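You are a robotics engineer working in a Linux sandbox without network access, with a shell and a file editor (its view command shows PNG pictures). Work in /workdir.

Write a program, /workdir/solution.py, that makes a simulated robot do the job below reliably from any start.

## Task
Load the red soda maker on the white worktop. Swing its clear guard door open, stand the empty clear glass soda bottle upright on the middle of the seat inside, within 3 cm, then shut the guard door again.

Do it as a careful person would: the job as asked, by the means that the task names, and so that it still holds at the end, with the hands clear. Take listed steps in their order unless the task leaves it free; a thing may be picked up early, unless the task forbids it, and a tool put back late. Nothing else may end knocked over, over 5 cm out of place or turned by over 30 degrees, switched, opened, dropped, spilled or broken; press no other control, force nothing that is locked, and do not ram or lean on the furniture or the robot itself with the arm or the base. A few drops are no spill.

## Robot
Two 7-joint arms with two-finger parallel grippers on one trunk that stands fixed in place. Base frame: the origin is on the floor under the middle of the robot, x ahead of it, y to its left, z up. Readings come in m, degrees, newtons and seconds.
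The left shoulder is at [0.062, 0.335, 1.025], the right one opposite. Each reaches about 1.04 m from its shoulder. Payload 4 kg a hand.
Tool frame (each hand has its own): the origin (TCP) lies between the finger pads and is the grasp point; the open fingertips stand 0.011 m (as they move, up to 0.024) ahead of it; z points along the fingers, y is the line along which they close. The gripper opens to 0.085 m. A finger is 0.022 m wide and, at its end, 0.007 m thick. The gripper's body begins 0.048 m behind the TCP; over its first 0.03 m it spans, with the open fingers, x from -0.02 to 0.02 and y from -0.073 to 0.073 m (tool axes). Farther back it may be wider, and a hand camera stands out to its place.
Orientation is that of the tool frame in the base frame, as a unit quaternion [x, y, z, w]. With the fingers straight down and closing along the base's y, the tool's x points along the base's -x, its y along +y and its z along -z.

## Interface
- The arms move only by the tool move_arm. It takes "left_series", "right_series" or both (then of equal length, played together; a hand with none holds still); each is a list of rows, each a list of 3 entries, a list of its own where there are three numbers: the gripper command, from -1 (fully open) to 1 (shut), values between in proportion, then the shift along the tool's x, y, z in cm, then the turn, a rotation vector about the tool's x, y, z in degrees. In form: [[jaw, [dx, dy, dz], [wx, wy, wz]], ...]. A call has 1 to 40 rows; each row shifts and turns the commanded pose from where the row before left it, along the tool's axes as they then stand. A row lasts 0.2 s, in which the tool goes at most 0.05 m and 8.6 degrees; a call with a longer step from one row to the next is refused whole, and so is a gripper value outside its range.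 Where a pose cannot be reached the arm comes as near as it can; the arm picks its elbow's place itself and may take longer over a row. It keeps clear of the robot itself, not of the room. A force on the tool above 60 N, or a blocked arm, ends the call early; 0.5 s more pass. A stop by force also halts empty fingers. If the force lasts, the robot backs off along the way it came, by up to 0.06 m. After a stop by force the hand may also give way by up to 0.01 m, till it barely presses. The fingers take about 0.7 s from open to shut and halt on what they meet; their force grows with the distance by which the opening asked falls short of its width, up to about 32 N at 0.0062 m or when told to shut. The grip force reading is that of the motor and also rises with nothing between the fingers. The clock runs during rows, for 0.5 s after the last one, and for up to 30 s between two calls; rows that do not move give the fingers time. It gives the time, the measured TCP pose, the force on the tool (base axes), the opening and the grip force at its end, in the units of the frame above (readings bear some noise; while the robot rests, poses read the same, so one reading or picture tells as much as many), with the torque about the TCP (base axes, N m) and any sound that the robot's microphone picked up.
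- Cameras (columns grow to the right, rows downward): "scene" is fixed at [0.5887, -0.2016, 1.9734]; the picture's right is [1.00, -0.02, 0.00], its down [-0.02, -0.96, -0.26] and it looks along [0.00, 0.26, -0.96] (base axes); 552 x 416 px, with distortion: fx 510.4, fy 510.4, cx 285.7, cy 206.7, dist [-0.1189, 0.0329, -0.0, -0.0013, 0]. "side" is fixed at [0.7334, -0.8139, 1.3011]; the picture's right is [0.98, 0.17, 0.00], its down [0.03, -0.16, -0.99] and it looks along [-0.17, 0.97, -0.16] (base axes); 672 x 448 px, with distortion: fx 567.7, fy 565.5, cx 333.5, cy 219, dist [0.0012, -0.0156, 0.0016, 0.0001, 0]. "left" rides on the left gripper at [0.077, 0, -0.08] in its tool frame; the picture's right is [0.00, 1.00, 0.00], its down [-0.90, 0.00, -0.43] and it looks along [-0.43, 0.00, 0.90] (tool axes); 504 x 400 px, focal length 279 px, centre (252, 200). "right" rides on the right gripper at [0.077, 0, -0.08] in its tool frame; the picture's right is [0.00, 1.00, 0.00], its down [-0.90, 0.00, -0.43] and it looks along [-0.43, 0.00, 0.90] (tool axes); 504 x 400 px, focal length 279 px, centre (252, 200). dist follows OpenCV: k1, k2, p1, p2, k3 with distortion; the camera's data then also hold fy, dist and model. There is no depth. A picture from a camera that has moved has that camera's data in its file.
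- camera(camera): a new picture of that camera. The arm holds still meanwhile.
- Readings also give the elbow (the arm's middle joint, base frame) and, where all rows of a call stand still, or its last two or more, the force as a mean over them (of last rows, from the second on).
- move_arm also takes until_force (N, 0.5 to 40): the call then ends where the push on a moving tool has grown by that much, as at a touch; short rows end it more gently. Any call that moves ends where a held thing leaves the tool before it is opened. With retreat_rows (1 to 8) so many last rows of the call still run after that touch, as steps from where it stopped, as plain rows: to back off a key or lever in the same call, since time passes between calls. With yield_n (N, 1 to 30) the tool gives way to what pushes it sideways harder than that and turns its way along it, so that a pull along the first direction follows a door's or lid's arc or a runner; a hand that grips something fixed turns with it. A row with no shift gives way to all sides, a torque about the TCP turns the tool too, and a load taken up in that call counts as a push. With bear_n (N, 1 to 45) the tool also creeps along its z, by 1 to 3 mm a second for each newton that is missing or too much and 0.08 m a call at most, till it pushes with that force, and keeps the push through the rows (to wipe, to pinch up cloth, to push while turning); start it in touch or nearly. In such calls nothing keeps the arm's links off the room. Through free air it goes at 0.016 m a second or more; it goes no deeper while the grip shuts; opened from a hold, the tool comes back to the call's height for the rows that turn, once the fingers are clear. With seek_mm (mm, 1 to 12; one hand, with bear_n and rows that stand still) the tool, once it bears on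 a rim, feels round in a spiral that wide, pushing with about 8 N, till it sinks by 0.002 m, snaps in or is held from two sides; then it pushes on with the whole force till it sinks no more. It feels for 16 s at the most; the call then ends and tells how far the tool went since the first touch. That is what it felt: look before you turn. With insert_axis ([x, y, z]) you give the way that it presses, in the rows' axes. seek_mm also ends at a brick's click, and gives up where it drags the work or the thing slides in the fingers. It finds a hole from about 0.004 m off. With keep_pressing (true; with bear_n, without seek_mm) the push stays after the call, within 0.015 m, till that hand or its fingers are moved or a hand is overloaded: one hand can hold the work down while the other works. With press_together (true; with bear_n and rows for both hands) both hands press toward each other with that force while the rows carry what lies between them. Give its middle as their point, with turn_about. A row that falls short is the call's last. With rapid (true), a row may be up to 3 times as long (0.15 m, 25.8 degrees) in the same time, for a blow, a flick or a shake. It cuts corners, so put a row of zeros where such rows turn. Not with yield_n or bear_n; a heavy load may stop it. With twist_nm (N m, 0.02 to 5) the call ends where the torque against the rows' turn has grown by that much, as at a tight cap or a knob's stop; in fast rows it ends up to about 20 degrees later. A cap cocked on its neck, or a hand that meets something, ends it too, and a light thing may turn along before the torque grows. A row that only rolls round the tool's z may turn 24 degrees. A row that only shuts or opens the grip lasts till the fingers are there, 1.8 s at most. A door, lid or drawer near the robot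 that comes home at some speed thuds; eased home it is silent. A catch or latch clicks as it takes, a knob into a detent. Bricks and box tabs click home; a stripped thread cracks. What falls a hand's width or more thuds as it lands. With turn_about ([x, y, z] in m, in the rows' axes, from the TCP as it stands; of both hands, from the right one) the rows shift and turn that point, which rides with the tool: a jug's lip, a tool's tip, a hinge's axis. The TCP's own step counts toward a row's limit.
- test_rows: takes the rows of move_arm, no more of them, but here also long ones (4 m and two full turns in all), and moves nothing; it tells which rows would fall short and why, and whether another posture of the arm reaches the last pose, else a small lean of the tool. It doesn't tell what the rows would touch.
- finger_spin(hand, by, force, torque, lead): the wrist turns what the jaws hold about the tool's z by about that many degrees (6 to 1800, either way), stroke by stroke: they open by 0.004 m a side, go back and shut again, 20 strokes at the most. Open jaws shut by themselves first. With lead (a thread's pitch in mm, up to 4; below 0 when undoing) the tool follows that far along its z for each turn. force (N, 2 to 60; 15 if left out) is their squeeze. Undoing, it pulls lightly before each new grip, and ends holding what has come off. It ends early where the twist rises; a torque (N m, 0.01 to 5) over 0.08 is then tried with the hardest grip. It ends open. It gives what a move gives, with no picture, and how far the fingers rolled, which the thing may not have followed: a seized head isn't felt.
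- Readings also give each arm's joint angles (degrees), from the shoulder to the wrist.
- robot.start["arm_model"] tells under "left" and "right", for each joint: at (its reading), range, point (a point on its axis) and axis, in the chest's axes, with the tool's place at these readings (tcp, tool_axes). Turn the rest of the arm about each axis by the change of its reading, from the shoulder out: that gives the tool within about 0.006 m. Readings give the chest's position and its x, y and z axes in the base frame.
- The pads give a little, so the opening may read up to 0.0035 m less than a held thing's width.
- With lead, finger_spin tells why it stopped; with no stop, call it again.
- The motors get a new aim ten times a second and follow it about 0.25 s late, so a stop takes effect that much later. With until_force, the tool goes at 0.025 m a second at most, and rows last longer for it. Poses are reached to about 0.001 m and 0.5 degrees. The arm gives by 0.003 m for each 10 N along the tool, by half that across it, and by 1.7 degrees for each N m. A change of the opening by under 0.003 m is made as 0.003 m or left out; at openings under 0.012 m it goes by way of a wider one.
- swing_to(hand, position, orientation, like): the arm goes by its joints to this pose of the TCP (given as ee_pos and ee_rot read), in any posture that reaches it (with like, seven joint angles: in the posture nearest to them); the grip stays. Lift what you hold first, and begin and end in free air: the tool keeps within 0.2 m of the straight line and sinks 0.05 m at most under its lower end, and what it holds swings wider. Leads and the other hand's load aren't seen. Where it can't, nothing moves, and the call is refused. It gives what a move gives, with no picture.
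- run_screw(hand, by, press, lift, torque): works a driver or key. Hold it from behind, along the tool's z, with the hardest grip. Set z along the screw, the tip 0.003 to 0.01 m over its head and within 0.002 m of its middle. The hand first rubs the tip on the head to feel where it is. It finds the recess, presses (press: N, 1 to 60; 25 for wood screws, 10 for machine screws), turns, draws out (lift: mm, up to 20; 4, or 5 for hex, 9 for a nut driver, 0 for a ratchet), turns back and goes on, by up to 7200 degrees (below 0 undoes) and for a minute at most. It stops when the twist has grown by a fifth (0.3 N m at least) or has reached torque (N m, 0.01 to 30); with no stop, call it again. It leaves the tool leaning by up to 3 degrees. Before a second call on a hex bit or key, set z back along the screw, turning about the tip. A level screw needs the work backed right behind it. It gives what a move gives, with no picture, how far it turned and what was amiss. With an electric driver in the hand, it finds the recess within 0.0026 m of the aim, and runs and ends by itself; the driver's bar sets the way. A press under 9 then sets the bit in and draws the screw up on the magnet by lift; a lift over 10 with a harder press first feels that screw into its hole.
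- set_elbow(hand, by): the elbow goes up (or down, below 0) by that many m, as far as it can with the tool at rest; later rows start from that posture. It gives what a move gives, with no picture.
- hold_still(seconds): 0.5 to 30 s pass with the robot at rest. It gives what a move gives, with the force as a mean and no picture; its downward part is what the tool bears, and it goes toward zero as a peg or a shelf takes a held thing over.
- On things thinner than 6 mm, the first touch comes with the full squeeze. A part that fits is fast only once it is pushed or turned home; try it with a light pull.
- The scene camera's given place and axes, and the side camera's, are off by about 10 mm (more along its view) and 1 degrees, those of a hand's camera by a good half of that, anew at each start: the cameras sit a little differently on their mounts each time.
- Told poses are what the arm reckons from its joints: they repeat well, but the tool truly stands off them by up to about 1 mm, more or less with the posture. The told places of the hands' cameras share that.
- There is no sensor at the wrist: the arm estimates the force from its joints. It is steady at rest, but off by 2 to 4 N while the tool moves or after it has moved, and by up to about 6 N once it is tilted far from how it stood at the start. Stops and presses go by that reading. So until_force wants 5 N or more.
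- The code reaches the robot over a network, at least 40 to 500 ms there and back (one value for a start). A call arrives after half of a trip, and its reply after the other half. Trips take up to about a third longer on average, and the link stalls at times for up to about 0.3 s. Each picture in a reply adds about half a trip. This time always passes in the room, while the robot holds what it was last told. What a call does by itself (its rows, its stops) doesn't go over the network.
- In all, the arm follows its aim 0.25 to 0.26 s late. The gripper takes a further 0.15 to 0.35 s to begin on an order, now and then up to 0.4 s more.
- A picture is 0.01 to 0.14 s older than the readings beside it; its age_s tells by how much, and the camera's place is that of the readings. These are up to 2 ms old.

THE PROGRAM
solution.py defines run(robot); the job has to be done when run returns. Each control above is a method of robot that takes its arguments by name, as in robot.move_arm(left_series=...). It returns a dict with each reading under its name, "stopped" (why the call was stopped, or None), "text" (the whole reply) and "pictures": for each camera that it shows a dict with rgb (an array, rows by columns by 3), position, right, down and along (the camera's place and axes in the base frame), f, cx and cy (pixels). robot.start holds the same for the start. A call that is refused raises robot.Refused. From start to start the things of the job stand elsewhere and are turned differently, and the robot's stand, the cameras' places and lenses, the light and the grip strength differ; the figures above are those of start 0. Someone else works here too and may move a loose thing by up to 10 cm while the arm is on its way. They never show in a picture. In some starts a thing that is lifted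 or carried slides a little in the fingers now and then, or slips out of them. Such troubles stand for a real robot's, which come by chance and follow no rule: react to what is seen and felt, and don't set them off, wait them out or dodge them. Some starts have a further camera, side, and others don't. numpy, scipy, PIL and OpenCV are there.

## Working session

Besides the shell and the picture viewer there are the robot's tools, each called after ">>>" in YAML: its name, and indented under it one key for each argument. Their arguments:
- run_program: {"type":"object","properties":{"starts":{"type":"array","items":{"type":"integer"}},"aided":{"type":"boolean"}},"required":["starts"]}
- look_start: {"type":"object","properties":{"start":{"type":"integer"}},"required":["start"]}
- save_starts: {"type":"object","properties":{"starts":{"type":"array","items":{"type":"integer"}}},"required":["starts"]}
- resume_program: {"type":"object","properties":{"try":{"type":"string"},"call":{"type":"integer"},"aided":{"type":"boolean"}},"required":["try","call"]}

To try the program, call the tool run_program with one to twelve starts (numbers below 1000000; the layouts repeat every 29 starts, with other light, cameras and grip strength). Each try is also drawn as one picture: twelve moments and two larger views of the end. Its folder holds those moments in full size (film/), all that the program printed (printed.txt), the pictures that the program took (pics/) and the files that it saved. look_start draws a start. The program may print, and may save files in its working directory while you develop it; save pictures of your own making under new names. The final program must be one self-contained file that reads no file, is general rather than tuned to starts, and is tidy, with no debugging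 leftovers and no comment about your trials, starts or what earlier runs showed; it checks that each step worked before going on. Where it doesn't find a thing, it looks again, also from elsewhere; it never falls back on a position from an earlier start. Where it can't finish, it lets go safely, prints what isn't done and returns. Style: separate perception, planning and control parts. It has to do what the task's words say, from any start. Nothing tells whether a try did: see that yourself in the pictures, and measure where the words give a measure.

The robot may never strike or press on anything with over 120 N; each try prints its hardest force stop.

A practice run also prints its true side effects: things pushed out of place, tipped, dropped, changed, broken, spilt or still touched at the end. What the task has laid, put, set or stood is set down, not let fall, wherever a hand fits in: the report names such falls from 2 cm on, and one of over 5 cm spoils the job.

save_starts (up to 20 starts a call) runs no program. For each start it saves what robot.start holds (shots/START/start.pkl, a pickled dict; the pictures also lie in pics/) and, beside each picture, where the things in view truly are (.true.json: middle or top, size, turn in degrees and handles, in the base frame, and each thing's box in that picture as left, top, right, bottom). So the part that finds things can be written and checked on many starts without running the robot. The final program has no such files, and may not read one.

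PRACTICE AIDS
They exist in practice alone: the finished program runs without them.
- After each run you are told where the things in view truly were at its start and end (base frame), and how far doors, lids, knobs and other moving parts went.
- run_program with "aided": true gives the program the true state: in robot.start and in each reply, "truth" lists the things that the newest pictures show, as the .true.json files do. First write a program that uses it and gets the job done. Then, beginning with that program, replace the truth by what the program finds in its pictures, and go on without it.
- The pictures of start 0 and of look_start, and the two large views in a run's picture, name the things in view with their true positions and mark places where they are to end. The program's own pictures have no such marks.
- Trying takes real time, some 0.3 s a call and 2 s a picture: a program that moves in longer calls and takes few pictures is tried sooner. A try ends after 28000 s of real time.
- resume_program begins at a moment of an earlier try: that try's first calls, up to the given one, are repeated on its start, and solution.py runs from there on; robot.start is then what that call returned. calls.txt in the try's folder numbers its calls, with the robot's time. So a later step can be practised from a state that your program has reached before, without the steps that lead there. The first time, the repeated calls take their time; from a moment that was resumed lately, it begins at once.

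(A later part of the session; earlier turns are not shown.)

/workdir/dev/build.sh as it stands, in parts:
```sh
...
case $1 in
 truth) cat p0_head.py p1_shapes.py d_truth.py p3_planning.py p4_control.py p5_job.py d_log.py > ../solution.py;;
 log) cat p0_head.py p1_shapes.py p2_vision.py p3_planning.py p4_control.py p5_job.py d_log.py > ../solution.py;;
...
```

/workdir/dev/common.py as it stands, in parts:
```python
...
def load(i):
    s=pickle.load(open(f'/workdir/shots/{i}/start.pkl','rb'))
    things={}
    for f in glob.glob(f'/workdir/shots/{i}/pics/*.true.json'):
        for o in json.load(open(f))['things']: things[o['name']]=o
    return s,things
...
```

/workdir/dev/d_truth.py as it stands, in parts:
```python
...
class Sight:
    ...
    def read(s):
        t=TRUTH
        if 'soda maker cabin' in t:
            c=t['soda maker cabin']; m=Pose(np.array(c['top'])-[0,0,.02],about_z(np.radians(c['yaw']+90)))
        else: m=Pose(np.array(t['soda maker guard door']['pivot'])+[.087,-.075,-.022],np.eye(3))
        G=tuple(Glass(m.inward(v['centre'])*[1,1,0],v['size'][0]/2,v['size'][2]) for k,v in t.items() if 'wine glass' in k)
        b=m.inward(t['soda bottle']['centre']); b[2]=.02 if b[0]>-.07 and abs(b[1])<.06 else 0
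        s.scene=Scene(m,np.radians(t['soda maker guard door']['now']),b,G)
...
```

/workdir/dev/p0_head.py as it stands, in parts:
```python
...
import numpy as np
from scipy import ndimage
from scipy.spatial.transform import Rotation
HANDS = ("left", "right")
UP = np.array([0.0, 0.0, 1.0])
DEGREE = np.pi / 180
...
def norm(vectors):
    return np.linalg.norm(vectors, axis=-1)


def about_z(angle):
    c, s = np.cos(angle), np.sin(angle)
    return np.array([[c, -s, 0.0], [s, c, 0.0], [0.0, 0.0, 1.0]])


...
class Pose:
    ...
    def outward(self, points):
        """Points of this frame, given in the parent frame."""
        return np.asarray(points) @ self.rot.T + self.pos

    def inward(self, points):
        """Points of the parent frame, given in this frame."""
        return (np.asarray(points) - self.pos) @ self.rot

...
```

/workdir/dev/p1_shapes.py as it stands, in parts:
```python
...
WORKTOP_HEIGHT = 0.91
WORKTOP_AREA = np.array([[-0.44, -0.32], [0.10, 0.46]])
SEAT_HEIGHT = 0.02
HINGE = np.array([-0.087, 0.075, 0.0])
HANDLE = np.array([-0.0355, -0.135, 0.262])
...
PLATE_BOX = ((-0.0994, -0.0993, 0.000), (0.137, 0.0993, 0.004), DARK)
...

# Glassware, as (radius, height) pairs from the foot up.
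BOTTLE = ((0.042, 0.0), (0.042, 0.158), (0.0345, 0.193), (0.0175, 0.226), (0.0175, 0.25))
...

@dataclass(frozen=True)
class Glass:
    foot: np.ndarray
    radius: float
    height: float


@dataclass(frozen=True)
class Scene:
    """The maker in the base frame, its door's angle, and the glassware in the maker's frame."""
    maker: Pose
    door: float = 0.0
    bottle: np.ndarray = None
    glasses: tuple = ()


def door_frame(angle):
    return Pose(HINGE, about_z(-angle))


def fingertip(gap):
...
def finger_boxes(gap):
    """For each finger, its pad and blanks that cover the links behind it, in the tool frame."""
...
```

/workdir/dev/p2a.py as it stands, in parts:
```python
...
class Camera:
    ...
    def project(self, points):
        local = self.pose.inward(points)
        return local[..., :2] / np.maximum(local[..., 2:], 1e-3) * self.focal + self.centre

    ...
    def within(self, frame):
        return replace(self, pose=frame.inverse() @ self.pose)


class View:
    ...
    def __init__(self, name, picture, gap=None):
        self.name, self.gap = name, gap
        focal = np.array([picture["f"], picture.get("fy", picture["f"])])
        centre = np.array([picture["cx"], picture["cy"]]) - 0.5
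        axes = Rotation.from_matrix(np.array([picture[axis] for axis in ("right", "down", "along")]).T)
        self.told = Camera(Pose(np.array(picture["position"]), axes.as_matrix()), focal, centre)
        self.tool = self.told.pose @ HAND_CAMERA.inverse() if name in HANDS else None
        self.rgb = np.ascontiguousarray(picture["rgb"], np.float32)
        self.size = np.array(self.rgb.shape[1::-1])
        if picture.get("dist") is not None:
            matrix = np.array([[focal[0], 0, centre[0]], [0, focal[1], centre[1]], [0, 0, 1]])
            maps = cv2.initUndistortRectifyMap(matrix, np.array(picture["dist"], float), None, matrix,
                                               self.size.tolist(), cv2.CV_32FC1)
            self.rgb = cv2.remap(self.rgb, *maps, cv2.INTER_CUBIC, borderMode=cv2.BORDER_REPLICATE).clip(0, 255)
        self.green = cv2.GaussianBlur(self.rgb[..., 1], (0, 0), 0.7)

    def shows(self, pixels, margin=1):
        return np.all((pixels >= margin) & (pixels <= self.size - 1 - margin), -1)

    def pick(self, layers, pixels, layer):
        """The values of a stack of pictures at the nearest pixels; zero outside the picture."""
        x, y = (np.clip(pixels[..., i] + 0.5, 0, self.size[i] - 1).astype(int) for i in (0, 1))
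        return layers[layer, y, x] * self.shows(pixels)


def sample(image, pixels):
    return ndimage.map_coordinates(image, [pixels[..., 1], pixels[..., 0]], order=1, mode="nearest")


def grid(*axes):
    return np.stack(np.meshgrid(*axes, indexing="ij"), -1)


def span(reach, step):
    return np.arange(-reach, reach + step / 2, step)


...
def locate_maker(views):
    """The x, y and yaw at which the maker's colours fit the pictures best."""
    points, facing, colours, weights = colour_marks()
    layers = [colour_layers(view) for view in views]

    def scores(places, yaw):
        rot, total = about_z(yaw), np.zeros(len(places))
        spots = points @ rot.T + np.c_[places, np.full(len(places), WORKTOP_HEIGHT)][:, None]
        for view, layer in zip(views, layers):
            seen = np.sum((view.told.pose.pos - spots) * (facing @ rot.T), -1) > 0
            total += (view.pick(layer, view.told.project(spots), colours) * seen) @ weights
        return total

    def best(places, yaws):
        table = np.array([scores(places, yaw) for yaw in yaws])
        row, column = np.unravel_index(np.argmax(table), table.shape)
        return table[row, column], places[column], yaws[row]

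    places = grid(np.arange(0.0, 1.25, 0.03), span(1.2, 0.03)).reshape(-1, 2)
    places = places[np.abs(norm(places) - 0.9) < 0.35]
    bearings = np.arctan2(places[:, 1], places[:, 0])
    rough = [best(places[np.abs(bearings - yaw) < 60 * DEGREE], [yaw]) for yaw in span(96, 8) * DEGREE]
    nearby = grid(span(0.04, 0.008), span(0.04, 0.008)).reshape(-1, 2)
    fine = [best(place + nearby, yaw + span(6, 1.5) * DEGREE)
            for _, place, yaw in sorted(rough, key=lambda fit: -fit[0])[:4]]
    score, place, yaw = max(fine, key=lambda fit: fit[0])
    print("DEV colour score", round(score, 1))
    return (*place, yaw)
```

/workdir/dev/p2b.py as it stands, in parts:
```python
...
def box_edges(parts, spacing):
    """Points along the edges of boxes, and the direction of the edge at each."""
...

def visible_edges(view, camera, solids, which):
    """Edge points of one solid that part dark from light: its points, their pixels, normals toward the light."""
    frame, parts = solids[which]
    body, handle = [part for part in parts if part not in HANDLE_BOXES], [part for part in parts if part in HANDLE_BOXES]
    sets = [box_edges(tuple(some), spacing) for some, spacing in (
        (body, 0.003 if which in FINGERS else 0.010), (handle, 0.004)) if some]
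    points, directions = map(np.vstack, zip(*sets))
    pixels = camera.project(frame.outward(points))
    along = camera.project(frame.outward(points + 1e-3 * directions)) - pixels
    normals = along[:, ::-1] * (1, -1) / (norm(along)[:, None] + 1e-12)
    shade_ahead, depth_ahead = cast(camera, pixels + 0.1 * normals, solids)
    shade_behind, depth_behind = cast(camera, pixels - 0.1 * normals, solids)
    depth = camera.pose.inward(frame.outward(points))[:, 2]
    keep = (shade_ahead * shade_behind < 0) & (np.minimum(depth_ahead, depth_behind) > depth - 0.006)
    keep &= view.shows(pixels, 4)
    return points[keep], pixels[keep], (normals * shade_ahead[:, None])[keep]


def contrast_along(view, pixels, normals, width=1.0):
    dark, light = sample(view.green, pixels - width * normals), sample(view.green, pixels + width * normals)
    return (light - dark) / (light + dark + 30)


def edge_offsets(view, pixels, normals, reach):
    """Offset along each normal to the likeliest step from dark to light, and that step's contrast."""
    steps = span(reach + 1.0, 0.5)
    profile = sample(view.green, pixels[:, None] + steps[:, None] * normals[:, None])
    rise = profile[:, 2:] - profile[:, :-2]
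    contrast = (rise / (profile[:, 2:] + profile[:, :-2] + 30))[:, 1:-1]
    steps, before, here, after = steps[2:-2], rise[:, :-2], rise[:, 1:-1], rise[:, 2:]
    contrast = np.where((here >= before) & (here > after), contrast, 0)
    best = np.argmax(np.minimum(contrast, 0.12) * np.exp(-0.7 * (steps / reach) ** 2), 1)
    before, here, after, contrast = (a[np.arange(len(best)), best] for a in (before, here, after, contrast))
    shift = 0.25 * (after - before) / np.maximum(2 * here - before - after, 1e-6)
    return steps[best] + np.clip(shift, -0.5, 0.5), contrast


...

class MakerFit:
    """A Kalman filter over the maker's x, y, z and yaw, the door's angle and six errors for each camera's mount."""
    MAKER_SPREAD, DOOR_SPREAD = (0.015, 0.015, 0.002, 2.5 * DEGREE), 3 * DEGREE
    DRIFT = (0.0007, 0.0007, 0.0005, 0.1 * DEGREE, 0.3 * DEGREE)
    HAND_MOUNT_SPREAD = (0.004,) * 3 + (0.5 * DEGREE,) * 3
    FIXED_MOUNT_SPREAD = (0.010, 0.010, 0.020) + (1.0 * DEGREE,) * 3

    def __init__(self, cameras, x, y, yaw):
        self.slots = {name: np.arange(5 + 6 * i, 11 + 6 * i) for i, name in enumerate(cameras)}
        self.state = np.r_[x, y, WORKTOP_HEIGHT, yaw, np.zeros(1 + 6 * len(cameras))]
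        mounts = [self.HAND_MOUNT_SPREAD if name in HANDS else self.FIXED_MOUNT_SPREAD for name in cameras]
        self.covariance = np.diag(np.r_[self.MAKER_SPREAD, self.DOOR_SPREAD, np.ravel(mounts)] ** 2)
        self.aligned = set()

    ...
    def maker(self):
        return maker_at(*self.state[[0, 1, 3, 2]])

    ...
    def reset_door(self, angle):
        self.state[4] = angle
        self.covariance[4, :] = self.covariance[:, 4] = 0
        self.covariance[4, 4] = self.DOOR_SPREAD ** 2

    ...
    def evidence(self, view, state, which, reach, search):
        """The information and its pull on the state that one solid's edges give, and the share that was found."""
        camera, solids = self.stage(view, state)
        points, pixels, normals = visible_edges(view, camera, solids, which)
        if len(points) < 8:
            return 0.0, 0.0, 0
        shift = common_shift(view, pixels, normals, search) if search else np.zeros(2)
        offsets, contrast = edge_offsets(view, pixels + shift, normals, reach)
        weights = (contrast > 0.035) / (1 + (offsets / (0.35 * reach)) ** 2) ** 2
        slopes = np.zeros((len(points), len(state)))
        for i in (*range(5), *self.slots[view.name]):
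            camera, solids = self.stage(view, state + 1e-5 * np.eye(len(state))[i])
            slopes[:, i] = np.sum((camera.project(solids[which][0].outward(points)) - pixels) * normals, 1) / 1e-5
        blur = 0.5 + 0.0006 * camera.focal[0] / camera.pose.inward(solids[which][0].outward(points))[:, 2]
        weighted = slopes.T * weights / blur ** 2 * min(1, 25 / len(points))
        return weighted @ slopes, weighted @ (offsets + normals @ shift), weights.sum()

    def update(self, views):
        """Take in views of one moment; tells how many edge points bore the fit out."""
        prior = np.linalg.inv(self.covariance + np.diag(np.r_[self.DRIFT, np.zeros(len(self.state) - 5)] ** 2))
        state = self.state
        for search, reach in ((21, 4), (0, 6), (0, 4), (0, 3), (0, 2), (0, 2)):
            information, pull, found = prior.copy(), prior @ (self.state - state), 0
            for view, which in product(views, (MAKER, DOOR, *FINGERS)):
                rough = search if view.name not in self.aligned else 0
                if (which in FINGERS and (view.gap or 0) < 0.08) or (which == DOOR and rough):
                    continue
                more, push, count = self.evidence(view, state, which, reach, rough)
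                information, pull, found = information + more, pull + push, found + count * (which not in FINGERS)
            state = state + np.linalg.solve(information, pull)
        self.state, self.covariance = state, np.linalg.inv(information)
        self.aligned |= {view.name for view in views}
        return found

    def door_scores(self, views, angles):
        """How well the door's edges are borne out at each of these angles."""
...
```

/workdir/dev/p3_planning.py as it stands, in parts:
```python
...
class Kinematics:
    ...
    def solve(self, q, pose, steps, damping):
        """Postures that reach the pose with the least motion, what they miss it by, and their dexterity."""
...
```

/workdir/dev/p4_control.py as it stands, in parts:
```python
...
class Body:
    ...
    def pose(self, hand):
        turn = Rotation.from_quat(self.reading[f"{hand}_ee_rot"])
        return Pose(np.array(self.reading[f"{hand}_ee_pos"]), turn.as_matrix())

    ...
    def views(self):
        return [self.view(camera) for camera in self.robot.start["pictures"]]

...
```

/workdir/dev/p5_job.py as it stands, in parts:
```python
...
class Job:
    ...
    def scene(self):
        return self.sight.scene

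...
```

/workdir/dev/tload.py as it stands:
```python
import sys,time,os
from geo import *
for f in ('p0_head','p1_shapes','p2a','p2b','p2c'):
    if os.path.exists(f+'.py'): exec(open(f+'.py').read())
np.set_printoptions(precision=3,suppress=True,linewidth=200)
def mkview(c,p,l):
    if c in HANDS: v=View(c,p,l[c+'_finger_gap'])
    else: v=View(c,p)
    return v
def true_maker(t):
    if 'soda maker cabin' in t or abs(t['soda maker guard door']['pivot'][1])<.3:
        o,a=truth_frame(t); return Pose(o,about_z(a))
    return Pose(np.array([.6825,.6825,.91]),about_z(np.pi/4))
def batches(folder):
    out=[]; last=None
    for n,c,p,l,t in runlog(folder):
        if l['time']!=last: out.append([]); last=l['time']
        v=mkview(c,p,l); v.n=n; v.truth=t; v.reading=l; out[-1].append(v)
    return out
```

```bash
cd /workdir/dev; cat > p2c.py <<'EOF'


# Finding glassware by the dark lines of its outline

DIRECTIONS = 12


def line_layers(view):
    """For each direction, how much each pixel looks like a dark line that runs that way, from -1 to 1."""
    image = cv2.GaussianBlur(np.log(view.rgb.mean(2) + 30), (0, 0), 1.2)
    xx, xy, yy, x, y = (cv2.Sobel(image, cv2.CV_32F, *order) for order in ((2, 0), (1, 1), (0, 2), (1, 0), (0, 1)))
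    angles = np.arange(DIRECTIONS, dtype=np.float32)[:, None, None] * np.pi / DIRECTIONS
    bends = np.sin(angles) ** 2 * xx - np.sin(2 * angles) * xy + np.cos(angles) ** 2 * yy
    energy = cv2.GaussianBlur((bends ** 2).mean(0) + 0.05 * (x ** 2 + y ** 2), (0, 0), 3)
    return np.tanh(bends / np.sqrt(energy + 4 * np.percentile(energy, 25) + 1e-9) / 2)


def circle(radius, height, angles):
    return np.stack(np.broadcast_arrays(radius * np.cos(angles), radius * np.sin(angles), height), -1)


def outline(eye, feet, shape):
    """Chains of points along the rings and the silhouette of a shape at these places, each with its weights."""
    chains = [(circle(*ring, np.linspace(0, 2 * np.pi, 21)), 1.0) for ring in shape.rings]
    radii, heights = np.transpose(shape.profile)
    z = np.linspace(heights[0], heights[-1], int(np.ptp(heights) / 0.012))
    r = np.interp(z, heights, radii) - 0.0015
    x, y, above = (eye - feet).T[..., None]
    cosine = (r + np.gradient(r, z) * (above - z)) / np.hypot(x, y)
    shown = np.abs(cosine) < 1
    for side in (-1, 1):
        angles = np.arctan2(y, x) + side * np.arccos(np.clip(cosine, -1, 1))
        chains.append((circle(r, z, angles), 0.4 * (shown[:, 1:] & shown[:, :-1])))
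    return [(feet[:, None] + points, weights) for points, weights in chains]


def outline_scores(view, camera, feet, shape):
    """How surely dark lines lie along the outline of a shape at each of these places."""
    layers, total, spread = line_layers(view), 0, 1
    for points, weights in outline(camera.pose.pos, feet, shape):
        pixels = camera.project(points)
        strokes = np.diff(pixels, axis=1)
        direction = np.round(np.arctan2(strokes[..., 1], strokes[..., 0]) * DIRECTIONS / np.pi).astype(int)
        weights = weights * np.minimum(norm(strokes), 4)
        total += np.sum(view.pick(layers, pixels[:, 1:] - strokes / 2, direction % DIRECTIONS) * weights, 1)
        spread += np.sum(weights ** 2, 1) / 3
    return total / np.sqrt(spread)


# Finding the bottle's mouth, which shows as a thick dark ring from close by

def mouth_contrasts(view, camera, centres, lean, width):
    """The contrast across the inner and the outer edge of the ring, all round it."""
    radii = np.array([[MOUTH_RADIUS + width, NECK_RADIUS - width], [MOUTH_RADIUS - width, NECK_RADIUS + width]])
    rings = Rotation.from_rotvec((0, lean, 0)).as_matrix() @ circle(radii[..., None], 0.0, np.arange(32) * np.pi / 16)[..., None]
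    pixels = camera.project(centres[:, None, None, None] + rings[..., 0])
    dark, light = sample(view.red, pixels).swapaxes(0, 1)
    return (light - dark) / (light + dark + 20) * view.shows(pixels[:, 1])


def mouth_scores(view, camera, centres, lean=0.0):
    return np.tanh(10 * mouth_contrasts(view, camera, centres, lean, 0.0018).min(1)).mean(-1)


def refine_mouth(view, camera, guess, free):
    """The mouth's x, y, z and lean that fit best near the guess, with only the free ones changed."""
    steps = np.diag((0.001, 0.001, 0.001, 2 * DEGREE))[list(free)]

    def misfit(change):
        *centre, lean = guess + change @ steps
        return -np.tanh(4 * mouth_contrasts(view, camera, np.array([centre]), lean, 0.0009)).mean()

    simplex = np.vstack([np.zeros(len(steps)), np.eye(len(steps))])
    return guess + optimize.minimize(misfit, simplex[0], method="Nelder-Mead",
                                     options={"initial_simplex": simplex, "xatol": 0.02}).x @ steps


def standing_places(places):
    """Those of the places at which the bottle can stand, with the height of what it stands on."""
    x, y = places[:, 0], places[:, 1]
    on_seat = (np.abs(x) < 0.06) & (np.abs(y) < 0.025)
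    by_maker = (x > PLATE_BOX[0][0] - 0.015) & (np.abs(y) < PLATE_BOX[1][1] + 0.015)
    return np.c_[x, y, SEAT_HEIGHT * on_seat][on_seat | ~by_maker]


class Sight:
    """What is known of the scene, kept up to date from pictures."""
    MAKER_SURE, EDGES_SURE, BOTTLE_SURE, GLASS_SURE, MOUTH_SURE = 25, 100, 3.0, 3.0, 0.28

    def __init__(self):
        self.fit, self.scene = None, None

    def find_maker(self, views):
        """Find the maker anew; tells whether it was found."""
        score, x, y, yaw = locate_maker(views)
        if score < self.MAKER_SURE:
            return False
        fits = [MakerFit([view.name for view in views], x, y, yaw + turn) for turn in span(8, 4) * DEGREE]
        edges = [fit.update(views) for fit in fits]
        self.fit = fits[np.argmax(edges)]
        self.scene = Scene(self.fit.maker, self.fit.door)
        print("DEV maker", round(score), np.round(edges), np.round(self.fit.state[:5], 4))
        return max(edges) > self.EDGES_SURE

    def track(self, views):
        edges = self.fit.update(views)
        self.scene = replace(self.scene, maker=self.fit.maker, door=self.fit.door)
        print("DEV track", views[0].name, round(edges), np.round(self.fit.state[:3], 4), np.round(np.degrees(self.fit.state[3:5]), 1))

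    def expect_door(self, angle):
        self.fit.reset_door(angle)
        self.scene = replace(self.scene, door=angle)

    def find_door(self, views):
        angles = np.arange(0, 111, 2) * DEGREE
        self.expect_door(angles[np.argmax(self.fit.door_scores(views, angles))])
        self.track(views)

    def best_place(self, views, shape, taken):
        """The likeliest place for a shape on the worktop, away from those taken; its score and its best rival's."""
        places = grid(*[np.arange(lo, hi, 0.003) for lo, hi in GLASSWARE_AREA.T], [0.0])[:, :, 0]
        total = 0
        for view in views:
            scores = outline_scores(view, self.fit.camera(view).within(self.scene.maker), places.reshape(-1, 3), shape)
            total += ndimage.maximum_filter(scores.reshape(places.shape[:2]), 5)
        total = ndimage.gaussian_filter(total, 1.0) / np.sqrt(len(views))
        total[(places[..., 0] > PLATE_BOX[0][0] - 0.015) & (places[..., 1] > PLATE_BOX[0][1] - 0.015)] = 0
        for foot in taken:
            total[norm(places - foot) < 0.06] = 0
        place = places.reshape(-1, 3)[np.argmax(total)]
        return place, total.max(), total[norm(places - place) > 0.06].max()

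    def find_glassware(self, views):
        """Find the bottle and the glasses on the worktop in views from above; tells whether the bottle is sure."""
        bottle, score, rival = self.best_place(views, BOTTLE, ())
        print("DEV bottle", np.round(bottle, 3), round(score, 1), round(rival, 1))
        sure = score > max(self.BOTTLE_SURE, 1.25 * rival)
        taken, glasses = [bottle] if sure else [], []
        for shape in WINE_GLASSES:
            foot, score, rival = self.best_place(views, shape, taken)
            print("DEV glass", np.round(foot, 3), round(score, 1), round(rival, 1))
            if score > self.GLASS_SURE:
                taken.append(foot)
                glasses.append(Glass(foot, *np.max(shape.profile, 0)))
        self.scene = replace(self.scene, bottle=bottle if sure else None, glasses=tuple(glasses))
        return sure

    def expect_bottle(self, foot):
        self.scene = replace(self.scene, bottle=foot)

    def spot_bottle(self, view):
        """Look for the standing bottle's mouth round where it was; tells whether it was seen."""
        camera = self.fit.camera(view).within(self.scene.maker)
        around = grid(span(0.12, 0.002), span(0.12, 0.002), [0.0]).reshape(-1, 3)
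        mouths = standing_places(self.scene.bottle + around) + BOTTLE_HEIGHT * UP
        scores = mouth_scores(view, camera, mouths) * (np.abs(norm(mouths - camera.pose.pos) - 0.2) < 0.13)
        scores += 0.12 * np.exp(-(norm((mouths - self.scene.bottle)[:, :2]) / 0.015) ** 2)
        print("DEV mouth", round(scores.max(), 2), np.round(mouths[np.argmax(scores)], 4))
        if scores.max() < self.MOUTH_SURE:
            return False
        mouth = refine_mouth(view, camera, np.r_[mouths[np.argmax(scores)], 0.0], (0, 1))[:3]
        self.expect_bottle(np.r_[mouth[:2], round(mouth[2] - BOTTLE_HEIGHT, 3)])
        return True

    def mouth_in_hand(self, view):
        """How far the held bottle's mouth is ahead of, beside and above the TCP, and how it leans; or None."""
        across = -view.tool.rot[:, 1]
        level = Pose(view.tool.pos, about_z(np.arctan2(-across[0], across[1])))
        camera = self.fit.camera(view).within(level)
        centres = grid(0.008 + span(0.024, 0.0015), span(0.0015, 0.0015), 0.003 + span(0.021, 0.0015)).reshape(-1, 3)
        leans = span(24, 6) * DEGREE
        scores = np.array([mouth_scores(view, camera, centres, lean) for lean in leans])
        lean, centre = np.unravel_index(np.argmax(scores), scores.shape)
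        if scores.max() < self.MOUTH_SURE:
            return None
        mouth = refine_mouth(view, camera, np.r_[centres[centre], leans[lean]], (0, 1, 2, 3))
        print("DEV hold", round(scores.max(), 2), np.round(mouth[:3] * 1000, 1), round(np.degrees(mouth[3]), 1))
        return mouth
EOF
python - <<'EOF'
import re
def sub(f,a,b):
    s=open(f).read(); assert s.count(a)==1,(f,a,s.count(a)); open(f,'w').write(s.replace(a,b))
sub('p0_head.py','from scipy import ndimage','from scipy import ndimage, optimize')
s=open('p1_shapes.py').read()
i=s.index('# Glassware, as'); j=s.index('@dataclass(frozen=True)\nclass Glass')
s=s[:i]+'''
@dataclass(frozen=True)
class Shape:
    """A round thing of glass: its profile and the rings that show on it, as (radius, height) pairs."""
    profile: tuple
    rings: tuple


BOTTLE = Shape(((0.042, 0.006), (0.042, 0.158), (0.039, 0.178), (0.0345, 0.194), (0.0185, 0.226), (0.0185, 0.25)),
               ((0.016, 0.25), (0.0338, 0.194)))
WINE_GLASSES = (
    Shape(((0.012, 0.090), (0.028, 0.105), (0.035, 0.122), (0.035, 0.142), (0.032, 0.168), (0.029, 0.195)),
          ((0.0287, 0.193),)),
    Shape(((0.014, 0.093), (0.032, 0.109), (0.041, 0.128), (0.043, 0.150), (0.039, 0.182), (0.033, 0.215)),
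          ((0.033, 0.213),)),
)
BOTTLE_RADIUS, BOTTLE_HEIGHT, NECK_RADIUS, MOUTH_RADIUS = 0.042, 0.25, 0.0175, 0.0145


'''+s[j:]
s=s.replace("SEAT_HEIGHT = 0.02\n","GLASSWARE_AREA = np.array([[-0.43, -0.33], [-0.03, 0.44]])\nSEAT_HEIGHT = 0.02\n")
open('p1_shapes.py','w').write(s)
sub('p2a.py','        self.green = cv2.GaussianBlur(self.rgb[..., 1], (0, 0), 0.7)','        self.red, self.green = (cv2.GaussianBlur(self.rgb[..., i], (0, 0), 0.7) for i in (0, 1))')
sub('p2a.py','''    print("DEV colour score", round(score, 1))
    return (*place, yaw)''','    return (score, *place, yaw)')
sub('p2a.py','''"""The x, y and yaw at which the maker's colours fit the pictures best."""''','''"""How well the maker's colours fit the pictures at best, and at what x, y and yaw."""''')
EOF
cat > t17.py <<'EOF'
exec(open('tload.py').read())
import io,contextlib
def err(F,m):
    M=F.maker; return np.r_[m.inward(M.pos)*1000,np.degrees(np.arctan2(*(m.rot.T@M.rot)[[1,0],0])),np.degrees(F.door)].round(1)
for i in range(int(sys.argv[1]),29,2):
    s,t=load(i); V=[mkview(c,p,s) for c,p in s['pictures'].items()]; S=Sight(); t0=time.time()
    with contextlib.redirect_stdout(io.StringIO()) as o: ok=S.find_maker(V)
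    print(i,ok,o.getvalue()[10:].split(']')[0],err(S.fit,true_maker(t)),'%.0fs'%(time.time()-t0),flush=True)
EOF
export OMP_NUM_THREADS=1 OPENBLAS_NUM_THREADS=1; (python t17.py 0 > /tmp/a0 & python t17.py 1 > /tmp/a1; wait); cat /tmp/a0 /tmp/a1 | sort -n
```

```text
0 True 90 [120. 242. 344. 337. 113. [ 3.5 -1.7  1.7 -0.3  0.1] 3s
1 True 106 [158. 284. 347. 291. 199. [ 1.6  5.6 -0.9  0.7 -0.1] 3s
2 True 108 [185. 380. 290. 370. 176. [ 1.5  1.9  0.9 -0.   0.3] 3s
3 True 114 [263. 435. 373. 275. 219. [ 3.4  0.4  0.9 -0.9 -0.4] 3s
4 True 121 [261. 317. 263. 255. 119. [18.9  3.2  3.  -0.2  0.2] 3s
5 True 113 [121. 283. 283. 188. 146. [ 1.8  2.4  0.9  0.  -0.2] 3s
6 True 70 [ 88. 333. 306. 138. 286. [ 4.1 -2.7 -0.5 -0.  -0.3] 3s
7 True 84 [146. 218. 200. 266. 147. [  1.7 -16.1  -0.5  -0.5  -0.4] 3s
8 True 105 [153. 321. 350. 356. 134. [-3.1  0.4  0.6 -0.   0.1] 3s
9 True 100 [144. 257. 311. 264.  92. [ 0.8 -3.9 -0.8  0.2  1. ] 3s
10 True 86 [240. 313. 235. 137.  98. [ 0.8 -0.1  1.1 -0.2  0.5] 3s
11 True 78 [246. 306. 337. 224.  90. [ 3.2 -1.8 -1.1 -0.4 -0.1] 3s
12 True 90 [ 73. 262. 258. 235.  97. [ 5.  -3.8  0.9 -2.1 -0.3] 3s
13 True 103 [264. 372. 334. 327. 105. [ 1.5  2.9  0.7 -0.1  0.1] 3s
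14 True 103 [130. 360. 285. 279. 102. [ 2.8  0.5 -0.4  0.2  0.6] 2s
15 True 107 [146. 377. 375. 298. 190. [ 0.8 -0.4  1.1 -0.1  0.2] 2s
16 True 94 [129. 178. 336. 309. 244. [ 7.3 -7.2 -0.2 -0.2  0.4] 3s
17 True 81 [160. 370. 303. 289. 119. [ 3.4 -2.9  0.  -0.9 -0.3] 3s
18 True 86 [210. 312. 396. 367. 167. [ 4.2 -1.9  0.4  0.   0.3] 3s
19 True 107 [132. 278. 359. 285. 245. [-0.5  0.4  0.6  0.1 -0.4] 3s
20 True 117 [220. 277. 444. 439. 233. [-2.5  0.2  1.3 -0.4 -0.4] 3s
21 True 104 [206. 288. 291. 219. 138. [ 1.2  5.4 -1.   0.2  0.9] 2s
22 True 90 [111. 425. 372. 295. 215. [ 7.5 -2.9  0.3 -1.1 -0.5] 3s
23 True 96 [230. 267. 257. 199. 135. [ 2.1  3.2  1.  -0.3 -0.1] 2s
24 True 95 [214. 313. 318. 191. 115. [-2.6  1.2  1.  -0.1  0.3] 3s
25 True 111 [325. 414. 390. 275. 113. [ 0.9  1.1  1.2 -0.1  0.2] 3s
26 True 95 [118. 324. 377. 379. 155. [-0.2  0.2  0.5  0.3  0. ] 3s
27 True 98 [271. 354. 386. 246. 123. [-0.8 -1.4  1.4 -0.1 -0.2] 3s
28 True 60 [104. 166. 181. 154.  88. [3.3 2.3 0.8 0.4 0.6] 2s
```

```bash
cd /workdir/dev; cat > t18.py <<'EOF'
exec(open('tload.py').read())
import io,contextlib
def err(F,m):
    M=F.maker; return np.r_[m.inward(M.pos)*1000,np.degrees(np.arctan2(*(m.rot.T@M.rot)[[1,0],0]))].round(1)
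def quiet(f,*a):
    with contextlib.redirect_stdout(io.StringIO()) as o: r=f(*a)
    return r,o.getvalue()
for f in sorted(glob.glob('/workdir/runs/'+sys.argv[1]))[int(sys.argv[2])::2]:
    B=batches(f); m=true_maker(B[0][0].truth); S=Sight(); quiet(S.find_maker,B[1]); print(f[14:],err(S.fit,m)); ref=None; line=''
    for b in B[2:]:
        t=b[-1].truth; door=t['soda maker guard door']['now']; bt=t['soda bottle']
        if bt['tilt']>25: break
        if all(v.tool is None or v.tool.pos[2]>1.38 for v in b) and len(b)>2:
            t0=time.time(); quiet(S.find_door,b); line+=f' D{np.degrees(S.scene.door)-door:.1f}({time.time()-t0:.0f}s)'; continue
        v=[v for v in b if v.tool is not None and v.tool.pos[2]<1.38][0]
        held=.028<v.gap<.039 and v.reading[v.name+'_gripper_force']>5
        if abs(np.degrees(S.scene.door)-door)>20: S.expect_door(np.radians(door))
        if held:
            t0=time.time(); h,o=quiet(S.mouth_in_hand,v); sl=(v.reading[v.name+'_ee_pos'][2]-bt['centre'][2])*1000
            if h is None: line+=' [none]'; continue
            if ref is None: ref=h; sl0=sl; line+=f' [{o.split()[2]} {(h[:3]*1000).round(1)} {np.degrees(h[3]):.1f}]'
            else: line+=f' [{(ref[2]-h[2])*1000:.0f}/{sl-sl0:.0f} t{np.degrees(h[3]-ref[3]):.0f}/{bt["tilt"]}]'
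            continue
        ref=None; quiet(S.track,[v]); e=err(S.fit,m); line+=f' {v.name[0]}({e[0]:.0f},{e[1]:.0f},{e[2]:.0f},d{np.degrees(S.scene.door)-door:.1f})'
        foot=S.scene.maker.inward(bt['centre']); foot[2]=.02*(foot[0]>-.06)
        if norm(v.tool.pos-bt['centre']-.12*UP)<.16 and v.gap>.04:
            S.expect_bottle(foot); ok,o=quiet(S.spot_bottle,v); line+=f'B{o.split()[2]}{((S.scene.bottle-foot)[:2]*1000).round().astype(int) if ok else "X"}'
    print(line); print('   ',*[(S.fit.state[S.fit.slots[h]]*[1e3,1e3,1e3,57,57,57]).round(1) for h in HANDS],flush=True)
EOF
export OMP_NUM_THREADS=1 OPENBLAS_NUM_THREADS=1; (python t18.py '00[89]*' 0 > /tmp/a0 & python t18.py '00[89]*' 1 > /tmp/a1; wait); cat /tmp/a0 /tmp/a1
```

```text
008_start0 [-3.9 -2.2 -1.   0.1]
 l(-1,-1,-0,d0.2) l(-1,-1,-0,d0.2) l(-1,-1,-0,d0.2) l(0,-1,0,d0.2) D-0.3(1s) r(-1,-1,-0,d-0.1)B0.79[-1 -1] r(-1,-1,-0,d-0.2)B0.55[-1 -1] r(-1,-1,-0,d-0.1)B0.86[-1 -1] [0.84 [19.5 -0.   2.1] -3.5] [-1/-0 t1/0] [-0/0 t-1/1] [-9/0 t8/1] [1/0 t-1/0] [1/-0 t-1/1] [-9/0 t8/0] r(-1,-1,-0,d-0.1)B0.47[-1 -1] r(-1,-1,-0,d-0.1) D-0.5(1s) l(-0,-1,-0,d-0.2) l(-0,-1,-0,d-0.0) l(0,-1,-0,d-0.5) l(-0,-1,-0,d0.7) D0.1(1s)
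    [-4.6  3.2  3.3  0.4 -0.4  0.1] [-0.8  4.3 -2.5  0.5  0.6 -0.4]
009_start28 [-1.6 -0.6 -0.2 -0.1]
 l(-1,1,-0,d0.1) l(-1,1,-0,d0.0) l(-1,1,-0,d0.0) l(-0,1,0,d0.1) D0.0(1s) l(0,0,-0,d0.0)B0.52[-2  1] l(-0,0,-1,d0.0)B0.74[0 1] l(-0,0,-1,d0.0)B0.99[0 1] [0.86 [10.6 -0.2 10.9] 6.0] [22/11 t-4/6] [23/10 t-4/5] [-2/7 t7/17] [none] [none] [none]
    [ 7.   3.8  1.1 -0.1  0.   0.3] [ 0.6 -0.1  6.   0.5 -0.2  0.2]
009_start35 [-3.5 -2.6 -0.3 -0.3]
 l(-3,-2,-0,d0.2) l(-3,-2,-0,d0.2) l(-3,-2,-0,d0.2) l(-3,-2,-0,d0.3) D-0.0(2s) l(-2,-2,-0,d-0.0)B1.0[-2 -2] l(-2,-2,0,d0.0)B1.0[-2 -2] l(-2,-2,0,d0.1)B0.67[-3 -3] [0.9 [16.3 -0.8  6.4] 1.7] [7/1 t-4/1] [6/1 t-5/0] [-2/1 t3/0] [6/0 t-4/1] [6/0 t-5/0] [7/0 t-5/0] l(-3,-1,0,d-0.0)B0.45[-5  0] l(-3,-1,-0,d-0.1) D-0.2(1s) l(-2,-1,-0,d0.0) l(-2,-1,0,d0.1) l(-2,-1,0,d-0.0) l(-2,-1,-0,d0.2) D0.4(1s)
    [-3.6 -0.6 -2.7 -0.2 -0.1 -0.1] [ 1.1 -3.4 -6.4  0.4  0.3  0.5]
009_start41 [-0.3 -3.2  0.   0. ]
 l(0,0,-0,d0.4) l(0,0,-0,d0.4) l(0,-0,-0,d0.5) l(-0,-0,-1,d0.3) D-0.2(1s) r(-0,0,-1,d-0.0)B0.43[-1  1] r(-1,1,-0,d-0.1)B0.55[-1  1] r(-1,0,-1,d-0.1)B0.61[-1  1] [0.79 [13.2  0.2  8.6] 3.0] [15/6 t8/13] [18/12 t-47/5] [-3/13 t-43/1] [-3/12 t-28/2] [1/11 t-28/5] [-3/6 t-26/5] r(-1,0,-1,d-0.1)B0.04X
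    [ -3.4   6.6 -12.3  -0.1  -0.8  -0.1] [ 1.2  1.8 -2.8 -0.5 -0.3  0.7]
009_start46 [2.3 2.6 0.5 0.2]
 r(2,-1,1,d0.3)B0.78[ 1 -1] r(2,-1,1,d0.3)B0.71[ 1 -1] r(2,-1,1,d0.3)B0.85[ 1 -1] [0.88 [11.8 -0.1  9.7] 2.9] [-2/2 t5/0] [0/2 t3/0] r(2,-0,1,d0.5)B0.46[-1 -2] r(2,-0,2,d0.5)B0.33[-1 -2] D0.4(1s) l(1,0,1,d0.4) l(1,1,1,d0.3) l(1,1,1,d0.3) l(0,1,1,d0.3) D-0.1(1s) r(1,0,1,d-0.1)B1.02[ 0 -1] r(1,-0,0,d-0.1)B1.04[ 0 -1] r(0,-0,0,d-0.1)B0.86[ 0 -1] [0.88 [15.5  0.5  8. ] 1.6] [17/11 t-3/5] [18/12 t-2/3] [none] [none] [none]
    [-1.1 -2.2  1.3  0.1 -0.2  0.2] [-1.6  2.6 -0.9 -0.4 -0.1  0.6]
009_start51 [ 2.9 -4.2  1.1 -0.2]
 r(3,-4,1,d0.1)B0.55[-1 -3] r(3,-4,1,d0.1)B1.1[-2 -2] r(3,-4,1,d0.1)B0.95[-2 -2] [0.82 [16.5  0.8  6.4] 0.7] [-4/-0 t4/1] [-4/0 t4/0] r(0,-2,2,d0.5)B0.44[-4 -3] r(0,-2,2,d0.5)B0.32[-3 -3] D0.1(1s) l(0,-2,2,d0.2) l(0,-2,2,d0.2) l(0,-2,2,d0.2) l(-0,-2,2,d0.2) D-0.0(1s) r(-0,-1,1,d-0.0)B0.85[-3 -1] r(-1,-1,1,d-0.0)B0.47[-3 -1] r(-1,-1,1,d-0.0)B0.59[-3  0] [0.91 [11.  -0.3 12.2] 4.9] [1/0 t-1/0] [1/-0 t-1/1] [1/-0 t-2/1] [0/0 t-1/0] [1/-0 t-1/0] [1/0 t-1/0] r(-1,-1,1,d-0.0)B0.58[-3 -1] r(-2,-1,2,d0.1) D-0.3(1s) l(-0,-2,2,d-0.1) l(-0,-1,2,d0.0) l(-0,-1,1,d-0.3) l(0,-2,1,d0.3) D0.1(1s)
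    [-1.5  1.5 -2.9 -0.2 -0.2 -0.3] [ 7.1 -1.2 -2.1 -0.7 -0.4 -0. ]
008_start3 [ 8.  -3.4  0.6  0.2]
 r(8,-5,1,d0.5)B1.02[  4 -10] r(8,-4,1,d0.5)B0.51[  2 -13] r(8,-4,1,d0.5)B0.17X [none] [none] [none] r(8,-5,0,d0.8)B0.17X r(7,-4,1,d1.2)B0.55[  2 -10] D0.2(1s) l(3,-3,1,d-0.1) l(3,-1,1,d-0.1) l(3,-1,0,d-0.0) l(3,-1,0,d0.1) D0.3(1s) r(3,-2,1,d0.3)B0.85[-4 -9] r(3,-2,1,d0.3)B0.65[ -6 -10] r(2,-2,0,d0.3)B0.14X [none] [none] [none] [none] [none] [none] [none] r(2,-1,1,d0.3)B0.27X r(0,-2,1,d0.5) D0.6(1s) l(2,-1,1,d0.4) l(1,-1,1,d0.3) l(2,-0,1,d0.0) l(2,-1,1,d0.1) D-0.4(1s)
    [-2.7  0.6 -8.  -0.3  0.3  0.3] [ 2.3 -4.4 -2.1 -0.2 -0.6 -0.6]
009_start34 [ 1.6 -0.9  0.4  0.3]
 l(2,1,0,d0.6) l(1,0,0,d0.6) l(1,1,0,d0.7) l(1,0,0,d0.1) D0.1(1s) r(1,2,0,d0.1)B0.91[0 1] r(0,3,0,d0.2)B0.85[-1  1] r(-0,4,0,d0.2)B0.96[-1  1] [0.99 [18.5  0.   5.5] -2.3] [1/-1 t-1/1] [1/0 t0/0] [-5/1 t5/1] [-7/-1 t7/1] [-3/1 t4/1] [0/0 t1/1] r(-0,4,0,d0.2)B0.64[1 0] r(0,2,0,d0.1) D0.1(1s) l(1,1,0,d0.1) l(0,1,0,d0.2) l(1,0,0,d0.2) l(1,1,0,d0.5) D0.5(1s)
    [  3.4   1.7 -10.5  -0.1  -0.3   0. ] [ 2.2 -0.6  3.6 -0.3  0.  -0.1]
009_start38 [-2.8 -3.2  0.8 -0.1]
 l(-3,-1,1,d0.1) l(-2,-1,1,d0.0) l(-2,-1,1,d0.0) l(-2,-1,1,d0.2) D-0.0(1s) r(-2,-1,1,d0.1)B0.71[-4 -1] r(-2,-0,2,d0.1)B0.54[-3 -1] r(-2,-1,2,d0.1)B0.42[-3 -1] [0.76 [13.3 -0.1  9.1] 3.5] [6/1 t-7/0] [4/0 t-4/0] [2/-1 t-2/0] [4/-1 t-5/0] [2/-0 t-3/0] [2/0 t-2/0] r(-2,-1,2,d0.1)B0.2X r(-3,-0,2,d-0.0) D-0.1(1s) l(-2,-0,2,d0.0) l(-2,-0,2,d0.1) l(-2,-0,2,d-0.3) l(-2,-1,2,d-0.1) D0.3(1s)
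    [ 0.3  4.4 -0.9 -0.1 -0.5 -0.3] [ 5.   3.2 10.3 -0.4 -0.1  0.2]
009_start45 [ 1.5 -1.6  0.4 -0.2]
 l(0,-0,0,d0.4)B0.56[0 1] l(0,-0,-0,d0.4) l(0,-0,-0,d0.4) l(0,0,0,d0.0) D0.0(1s) r(-0,-0,0,d0.0)B0.56[-2 -1] r(-1,-1,-0,d-0.0)B0.59[-2 -1] r(-1,-1,-0,d-0.0)B0.85[-1 -1] [0.9 [18.6  0.2  2.6] -2.9] [-4/0 t5/0] [7/8 t-0/0] [9/7 t-3/1] [9/8 t-2/0] [8/8 t-1/0] [-12/7 t15/0] r(-1,-1,-0,d-0.0)B0.63[-1  0] r(-2,-1,0,d0.1) D-0.0(1s) l(-0,-0,0,d0.0) l(-0,-0,0,d0.1) l(-0,-0,0,d0.2) l(-0,-0,0,d0.1) D0.8(1s)
    [ -2.4   3.6 -10.2  -0.2   0.4  -0.2] [-0.6  2.   0.5 -0.1 -0.1  0.5]
009_start48 [ 5.7 -0.2  0.4  0.4]
 l(2,2,-0,d1.0) l(2,2,-0,d0.7) l(2,2,-0,d0.7) l(2,2,0,d0.3) D0.1(1s) r(2,2,0,d0.0)B1.09[0 0] r(2,1,0,d0.0)B0.91[0 0] r(2,1,0,d0.0)B0.8[0 0] [0.93 [19.2  0.4  1.9] -3.6] [-3/-1 t4/0] [0/-1 t0/0] [-6/-0 t7/0] [0/-0 t1/0] [-6/-0 t6/0] [0/0 t-0/0] r(2,1,0,d0.0)B0.61[1 0] r(0,0,-0,d0.2) D0.4(1s) l(2,2,0,d0.4) l(1,2,0,d0.3) l(2,2,-0,d0.6) l(2,1,-0,d0.7) D1.1(1s)
    [-4.7  6.5  4.4 -0.2  0.3  0.2] [ 2.3  1.2 -3.5 -0.  -0.6  0.2]
009_start54 [ 3.6 -1.1  1.   0. ]
 l(1,1,1,d0.0) l(1,1,1,d0.0) l(1,0,1,d-0.0) l(1,1,1,d0.3) D-0.0(1s) r(1,1,1,d-0.0)B0.99[ 0 -5] r(1,2,1,d-0.0)B1.1[ 0 -4] r(1,2,1,d-0.0)B0.95[ 1 -4] [0.71 [16.2  0.6  7.6] 1.5] [5/1 t-5/1] [-0/0 t-0/0] [3/-0 t-2/0] [5/-1 t-5/0] [5/0 t-6/0] [-1/-1 t0/0] r(1,2,1,d-0.1)B0.79[ 0 -4] r(2,6,1,d-0.1) D-0.6(1s) l(1,2,2,d-0.4) l(1,2,2,d-0.1) l(1,2,2,d-0.6) l(1,1,2,d0.3) D0.0(1s)
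    [ 2.6  2.9  4.  -0.2  0.3 -0.4] [ 4.6 -0.1  2.5 -0.5 -0.1 -0.4]
```

```bash
cd /workdir/dev; cat > sub.py <<'EOF'
def sub(f,a,b,n=1):
    s=open(f).read(); assert s.count(a)==n,(f,a,s.count(a)); open(f,'w').write(s.replace(a,b))
def between(f,a,b,new):
    s=open(f).read(); i=s.index(a); j=s.index(b,i) if b else len(s); open(f,'w').write(s[:i]+new+s[j:])
EOF
python - <<'EOF'
from sub import *
sub('p2b.py','def edge_offsets(view, pixels, normals, reach):','def edge_offsets(image, pixels, normals, reach):')
sub('p2b.py','profile = sample(view.green, pixels[:, None]','profile = sample(image, pixels[:, None]')
sub('p2b.py','edge_offsets(view, pixels + shift, normals, reach)','edge_offsets(view.green, pixels + shift, normals, reach)')
sub('p2b.py','''class MakerFit:''','''def mount_shift(view):
    """How far a hand's camera sits off its told place, judged by where it sees the fingers."""
    solids = [(view.tool, finger) for finger in finger_boxes(view.gap)]
    shifts, scores = grid(*[span(0.016, 0.001)] * 3).reshape(-1, 3), 0
    for which in range(2):
        points, _, normals = visible_edges(view, view.told, solids, which, 0.003)
        pixels = view.told.project(view.tool.outward(points) - shifts[:, None] @ view.told.pose.rot.T)
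        scores += np.clip(contrast_along(view, pixels, normals, 1.5), -0.2, 0.2).sum(1)
    return shifts[np.argmax(scores - 20 * norm(shifts))]


class MakerFit:''')
sub('p2b.py','def visible_edges(view, camera, solids, which):','def visible_edges(view, camera, solids, which, spacing=0.010):')
sub('p2b.py','''    sets = [box_edges(tuple(some), spacing) for some, spacing in (
        (body, 0.003 if which in FINGERS else 0.010), (handle, 0.004)) if some]''','''    sets = [box_edges(tuple(some), step) for some, step in ((body, spacing), (handle, 0.004)) if some]''')
sub('p2b.py','points, pixels, normals = visible_edges(view, camera, solids, which)\n','points, pixels, normals = visible_edges(view, camera, solids, which, 0.003 if which in FINGERS else 0.010)\n')
between('p2b.py','    def __init__(self, cameras, x, y, yaw):','        self.covariance = np.diag','''    def __init__(self, shifts, x, y, yaw):
        """Start from a rough place of the maker and a rough shift of each camera, by its name."""
        self.slots = {name: np.arange(5 + 6 * i, 11 + 6 * i) for i, name in enumerate(shifts)}
        self.state = np.r_[x, y, WORKTOP_HEIGHT, yaw, 0.0, np.ravel([(*shift, 0, 0, 0) for shift in shifts.values()])]
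        mounts = [self.HAND_MOUNT_SPREAD if name in HANDS else self.FIXED_MOUNT_SPREAD for name in shifts]
''')
sub('p2b.py','''self.evidence(view, state, which, reach, rough)''','''self.evidence(view, state, which, reach, rough * (which == MAKER))''')
sub('p2c.py','''        fits = [MakerFit([view.name for view in views], x, y, yaw + turn) for turn in span(8, 4) * DEGREE]''','''        shifts = {view.name: mount_shift(view) if view.name in HANDS else np.zeros(3) for view in views}
        fits = [MakerFit(shifts, x, y, yaw + turn) for turn in span(8, 4) * DEGREE]''')
between('p2c.py','def mouth_contrasts','def standing_places','''def mouth_rings(radii, lean, count):
    """Points round the mouth's middle, ring by ring, for a bottle that leans along x."""
    rings = circle(np.array(radii)[:, None], 0.0, np.arange(count) * 2 * np.pi / count)
    return rings @ Rotation.from_rotvec((0, lean, 0)).as_matrix().T


def mouth_scores(view, camera, centres, lean=0.0):
    """How surely a ring that is darker than both its sides lies round each of the centres, from -1 to 1."""
    rings = mouth_rings((MOUTH_RADIUS - 0.002, (MOUTH_RADIUS + NECK_RADIUS) / 2, NECK_RADIUS + 0.002), lean, 32)
    pixels = camera.project(centres[:, None, None] + rings)
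    inside, band, outside = sample(view.red, pixels).swapaxes(0, 1)
    sides = np.minimum(inside, outside)
    return np.mean(np.tanh(10 * (sides - band) / (sides + band + 20)) * view.shows(pixels[:, 1]), -1)


def refine_mouth(view, camera, guess, spread):
    """Fit the mouth's x, y, z and lean to the ring's edges, from a guess that is as unsure as the spread."""
    def edges(state):
        return camera.project(state[:3] + mouth_rings((MOUTH_RADIUS, NECK_RADIUS), state[3], 64))

    state, prior = guess, np.diag(np.power(spread, -2.0))
    for reach in (4, 4, 3, 3, 2, 2):
        pixels = edges(state)
        normals = (np.roll(pixels, 1, 1) - np.roll(pixels, -1, 1))[..., ::-1] * (1, -1)
        normals *= np.sign(np.sum(normals * (pixels - pixels[::-1]), -1, keepdims=True)) / norm(normals)[..., None]
        slopes = np.array([np.sum((edges(state + step) - pixels) * normals, -1).ravel() for step in 1e-5 * np.eye(4)]) / 1e-5
        offsets, contrast = edge_offsets(view.red, pixels.reshape(-1, 2), normals.reshape(-1, 2), reach)
        weighted = slopes * (contrast > 0.035) / (1 + (offsets / (0.35 * reach)) ** 2) ** 2
        state = state + np.linalg.solve(weighted @ slopes.T + prior, weighted @ offsets + prior @ (guess - state))
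    return state


''')
sub('p2c.py',"np.r_[mouths[np.argmax(scores)], 0.0], (0, 1))[:3]","np.r_[mouths[np.argmax(scores)], 0.0], (0.003, 0.003, 1e-6, 1e-6))[:3]")
sub('p2c.py',"leans[lean]], (0, 1, 2, 3))","leans[lean]], (0.01, 0.01, 0.01, 10 * DEGREE))")
sub('p0_head.py','from scipy import ndimage, optimize','from scipy import ndimage')
EOF
cat > t19.py <<'EOF'
exec(open('tload.py').read())
for f in sorted(glob.glob('/workdir/runs/0[01][895]*'))[int(sys.argv[1])::2]:
    B=batches(f); print(f[14:],end=' ')
    for h in HANDS:
        print(h[0],*[(mount_shift(v)*1000).round().astype(int) for v in [v for b in B for v in b if v.name==h and v.gap>.08][:3]],end=' ')
    print(flush=True)
EOF
export OMP_NUM_THREADS=1 OPENBLAS_NUM_THREADS=1; (python t19.py 0 > /tmp/a0 & python t19.py 1 > /tmp/a1; wait); cat /tmp/a0 /tmp/a1 | sort
```

```text
008_start0 l [-5  3  4] [-5  2  5] [-6  3  5] r [ 1  4 -2] [ 1  4 -2] [ 1  4 -2] 
009_start28 l [7 4 2] [7 4 1] [7 4 1] r [ 0 -1  6] [ 0 -1  6] [ 0 -1  6] 
009_start35 l [-3  0 -2] [-3  0 -2] [-4  0 -1] r [ 1 -4 -5] [ 1 -4 -5] [ 1 -4 -5] 
009_start41 l [ -5   8 -12] [ -5   7 -11] [ -5   8 -13] r [ 0  3 -2] [ 0  3 -2] [ 0  3 -2] 
009_start46 l [-2 -2  1] [-2 -2  2] [-2 -2  2] r [-2  3 -1] [-2  4 -1] [-2  3 -1] 
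009_start51 l [-1  2 -2] [-2  2 -3] [-2  2 -3] r [ 6  1 -2] [ 6  0 -3] [ 6  0 -3] 
015_start57 l [-2  3  1] [-2  3  1] [-3  2  1] r [ 2  5 -1] [ 2  5 -3] [ 2  5 -2] 
015_start64 l [ 7 -2 -1] [ 7 -2  0] [ 7 -2  0] r [ 4  6 10] [ 4  6 10] 
015_start67 l [-2 -4  0] [-2 -4 -1] [-2 -4  0] r [ 0 -3 -7] [ 0 -3 -7] [ 0 -4 -8] 
015_start74 l [4 5 2] [4 5 1] [4 5 0] r [  0   5 -12] [  0   5 -13] [  0   6 -13] 
015_start77 l [1 2 5] [1 2 5] [1 2 5] r [-6  7 -1] [-6  7  0] [-6  7  0] 
015_start82 l [-1  1 11] [-1  1 11] [-1  1 11] r [-3  3  9] [-3  2  8] [-3  2  9] Traceback (most recent call last):
  File "/workdir/dev/t19.py", line 3, in <module>
    B=batches(f); print(f[14:],end=' ')
  File "<string>", line 16, in batches
  File "/workdir/dev/geo.py", line 30, in runlog
    with open(folder+'/log.pkl','rb') as f:
         ~~~~^^^^^^^^^^^^^^^^^^^^^^^^
FileNotFoundError: [Errno 2] No such file or directory: '/workdir/runs/005_start13/log.pkl'
```

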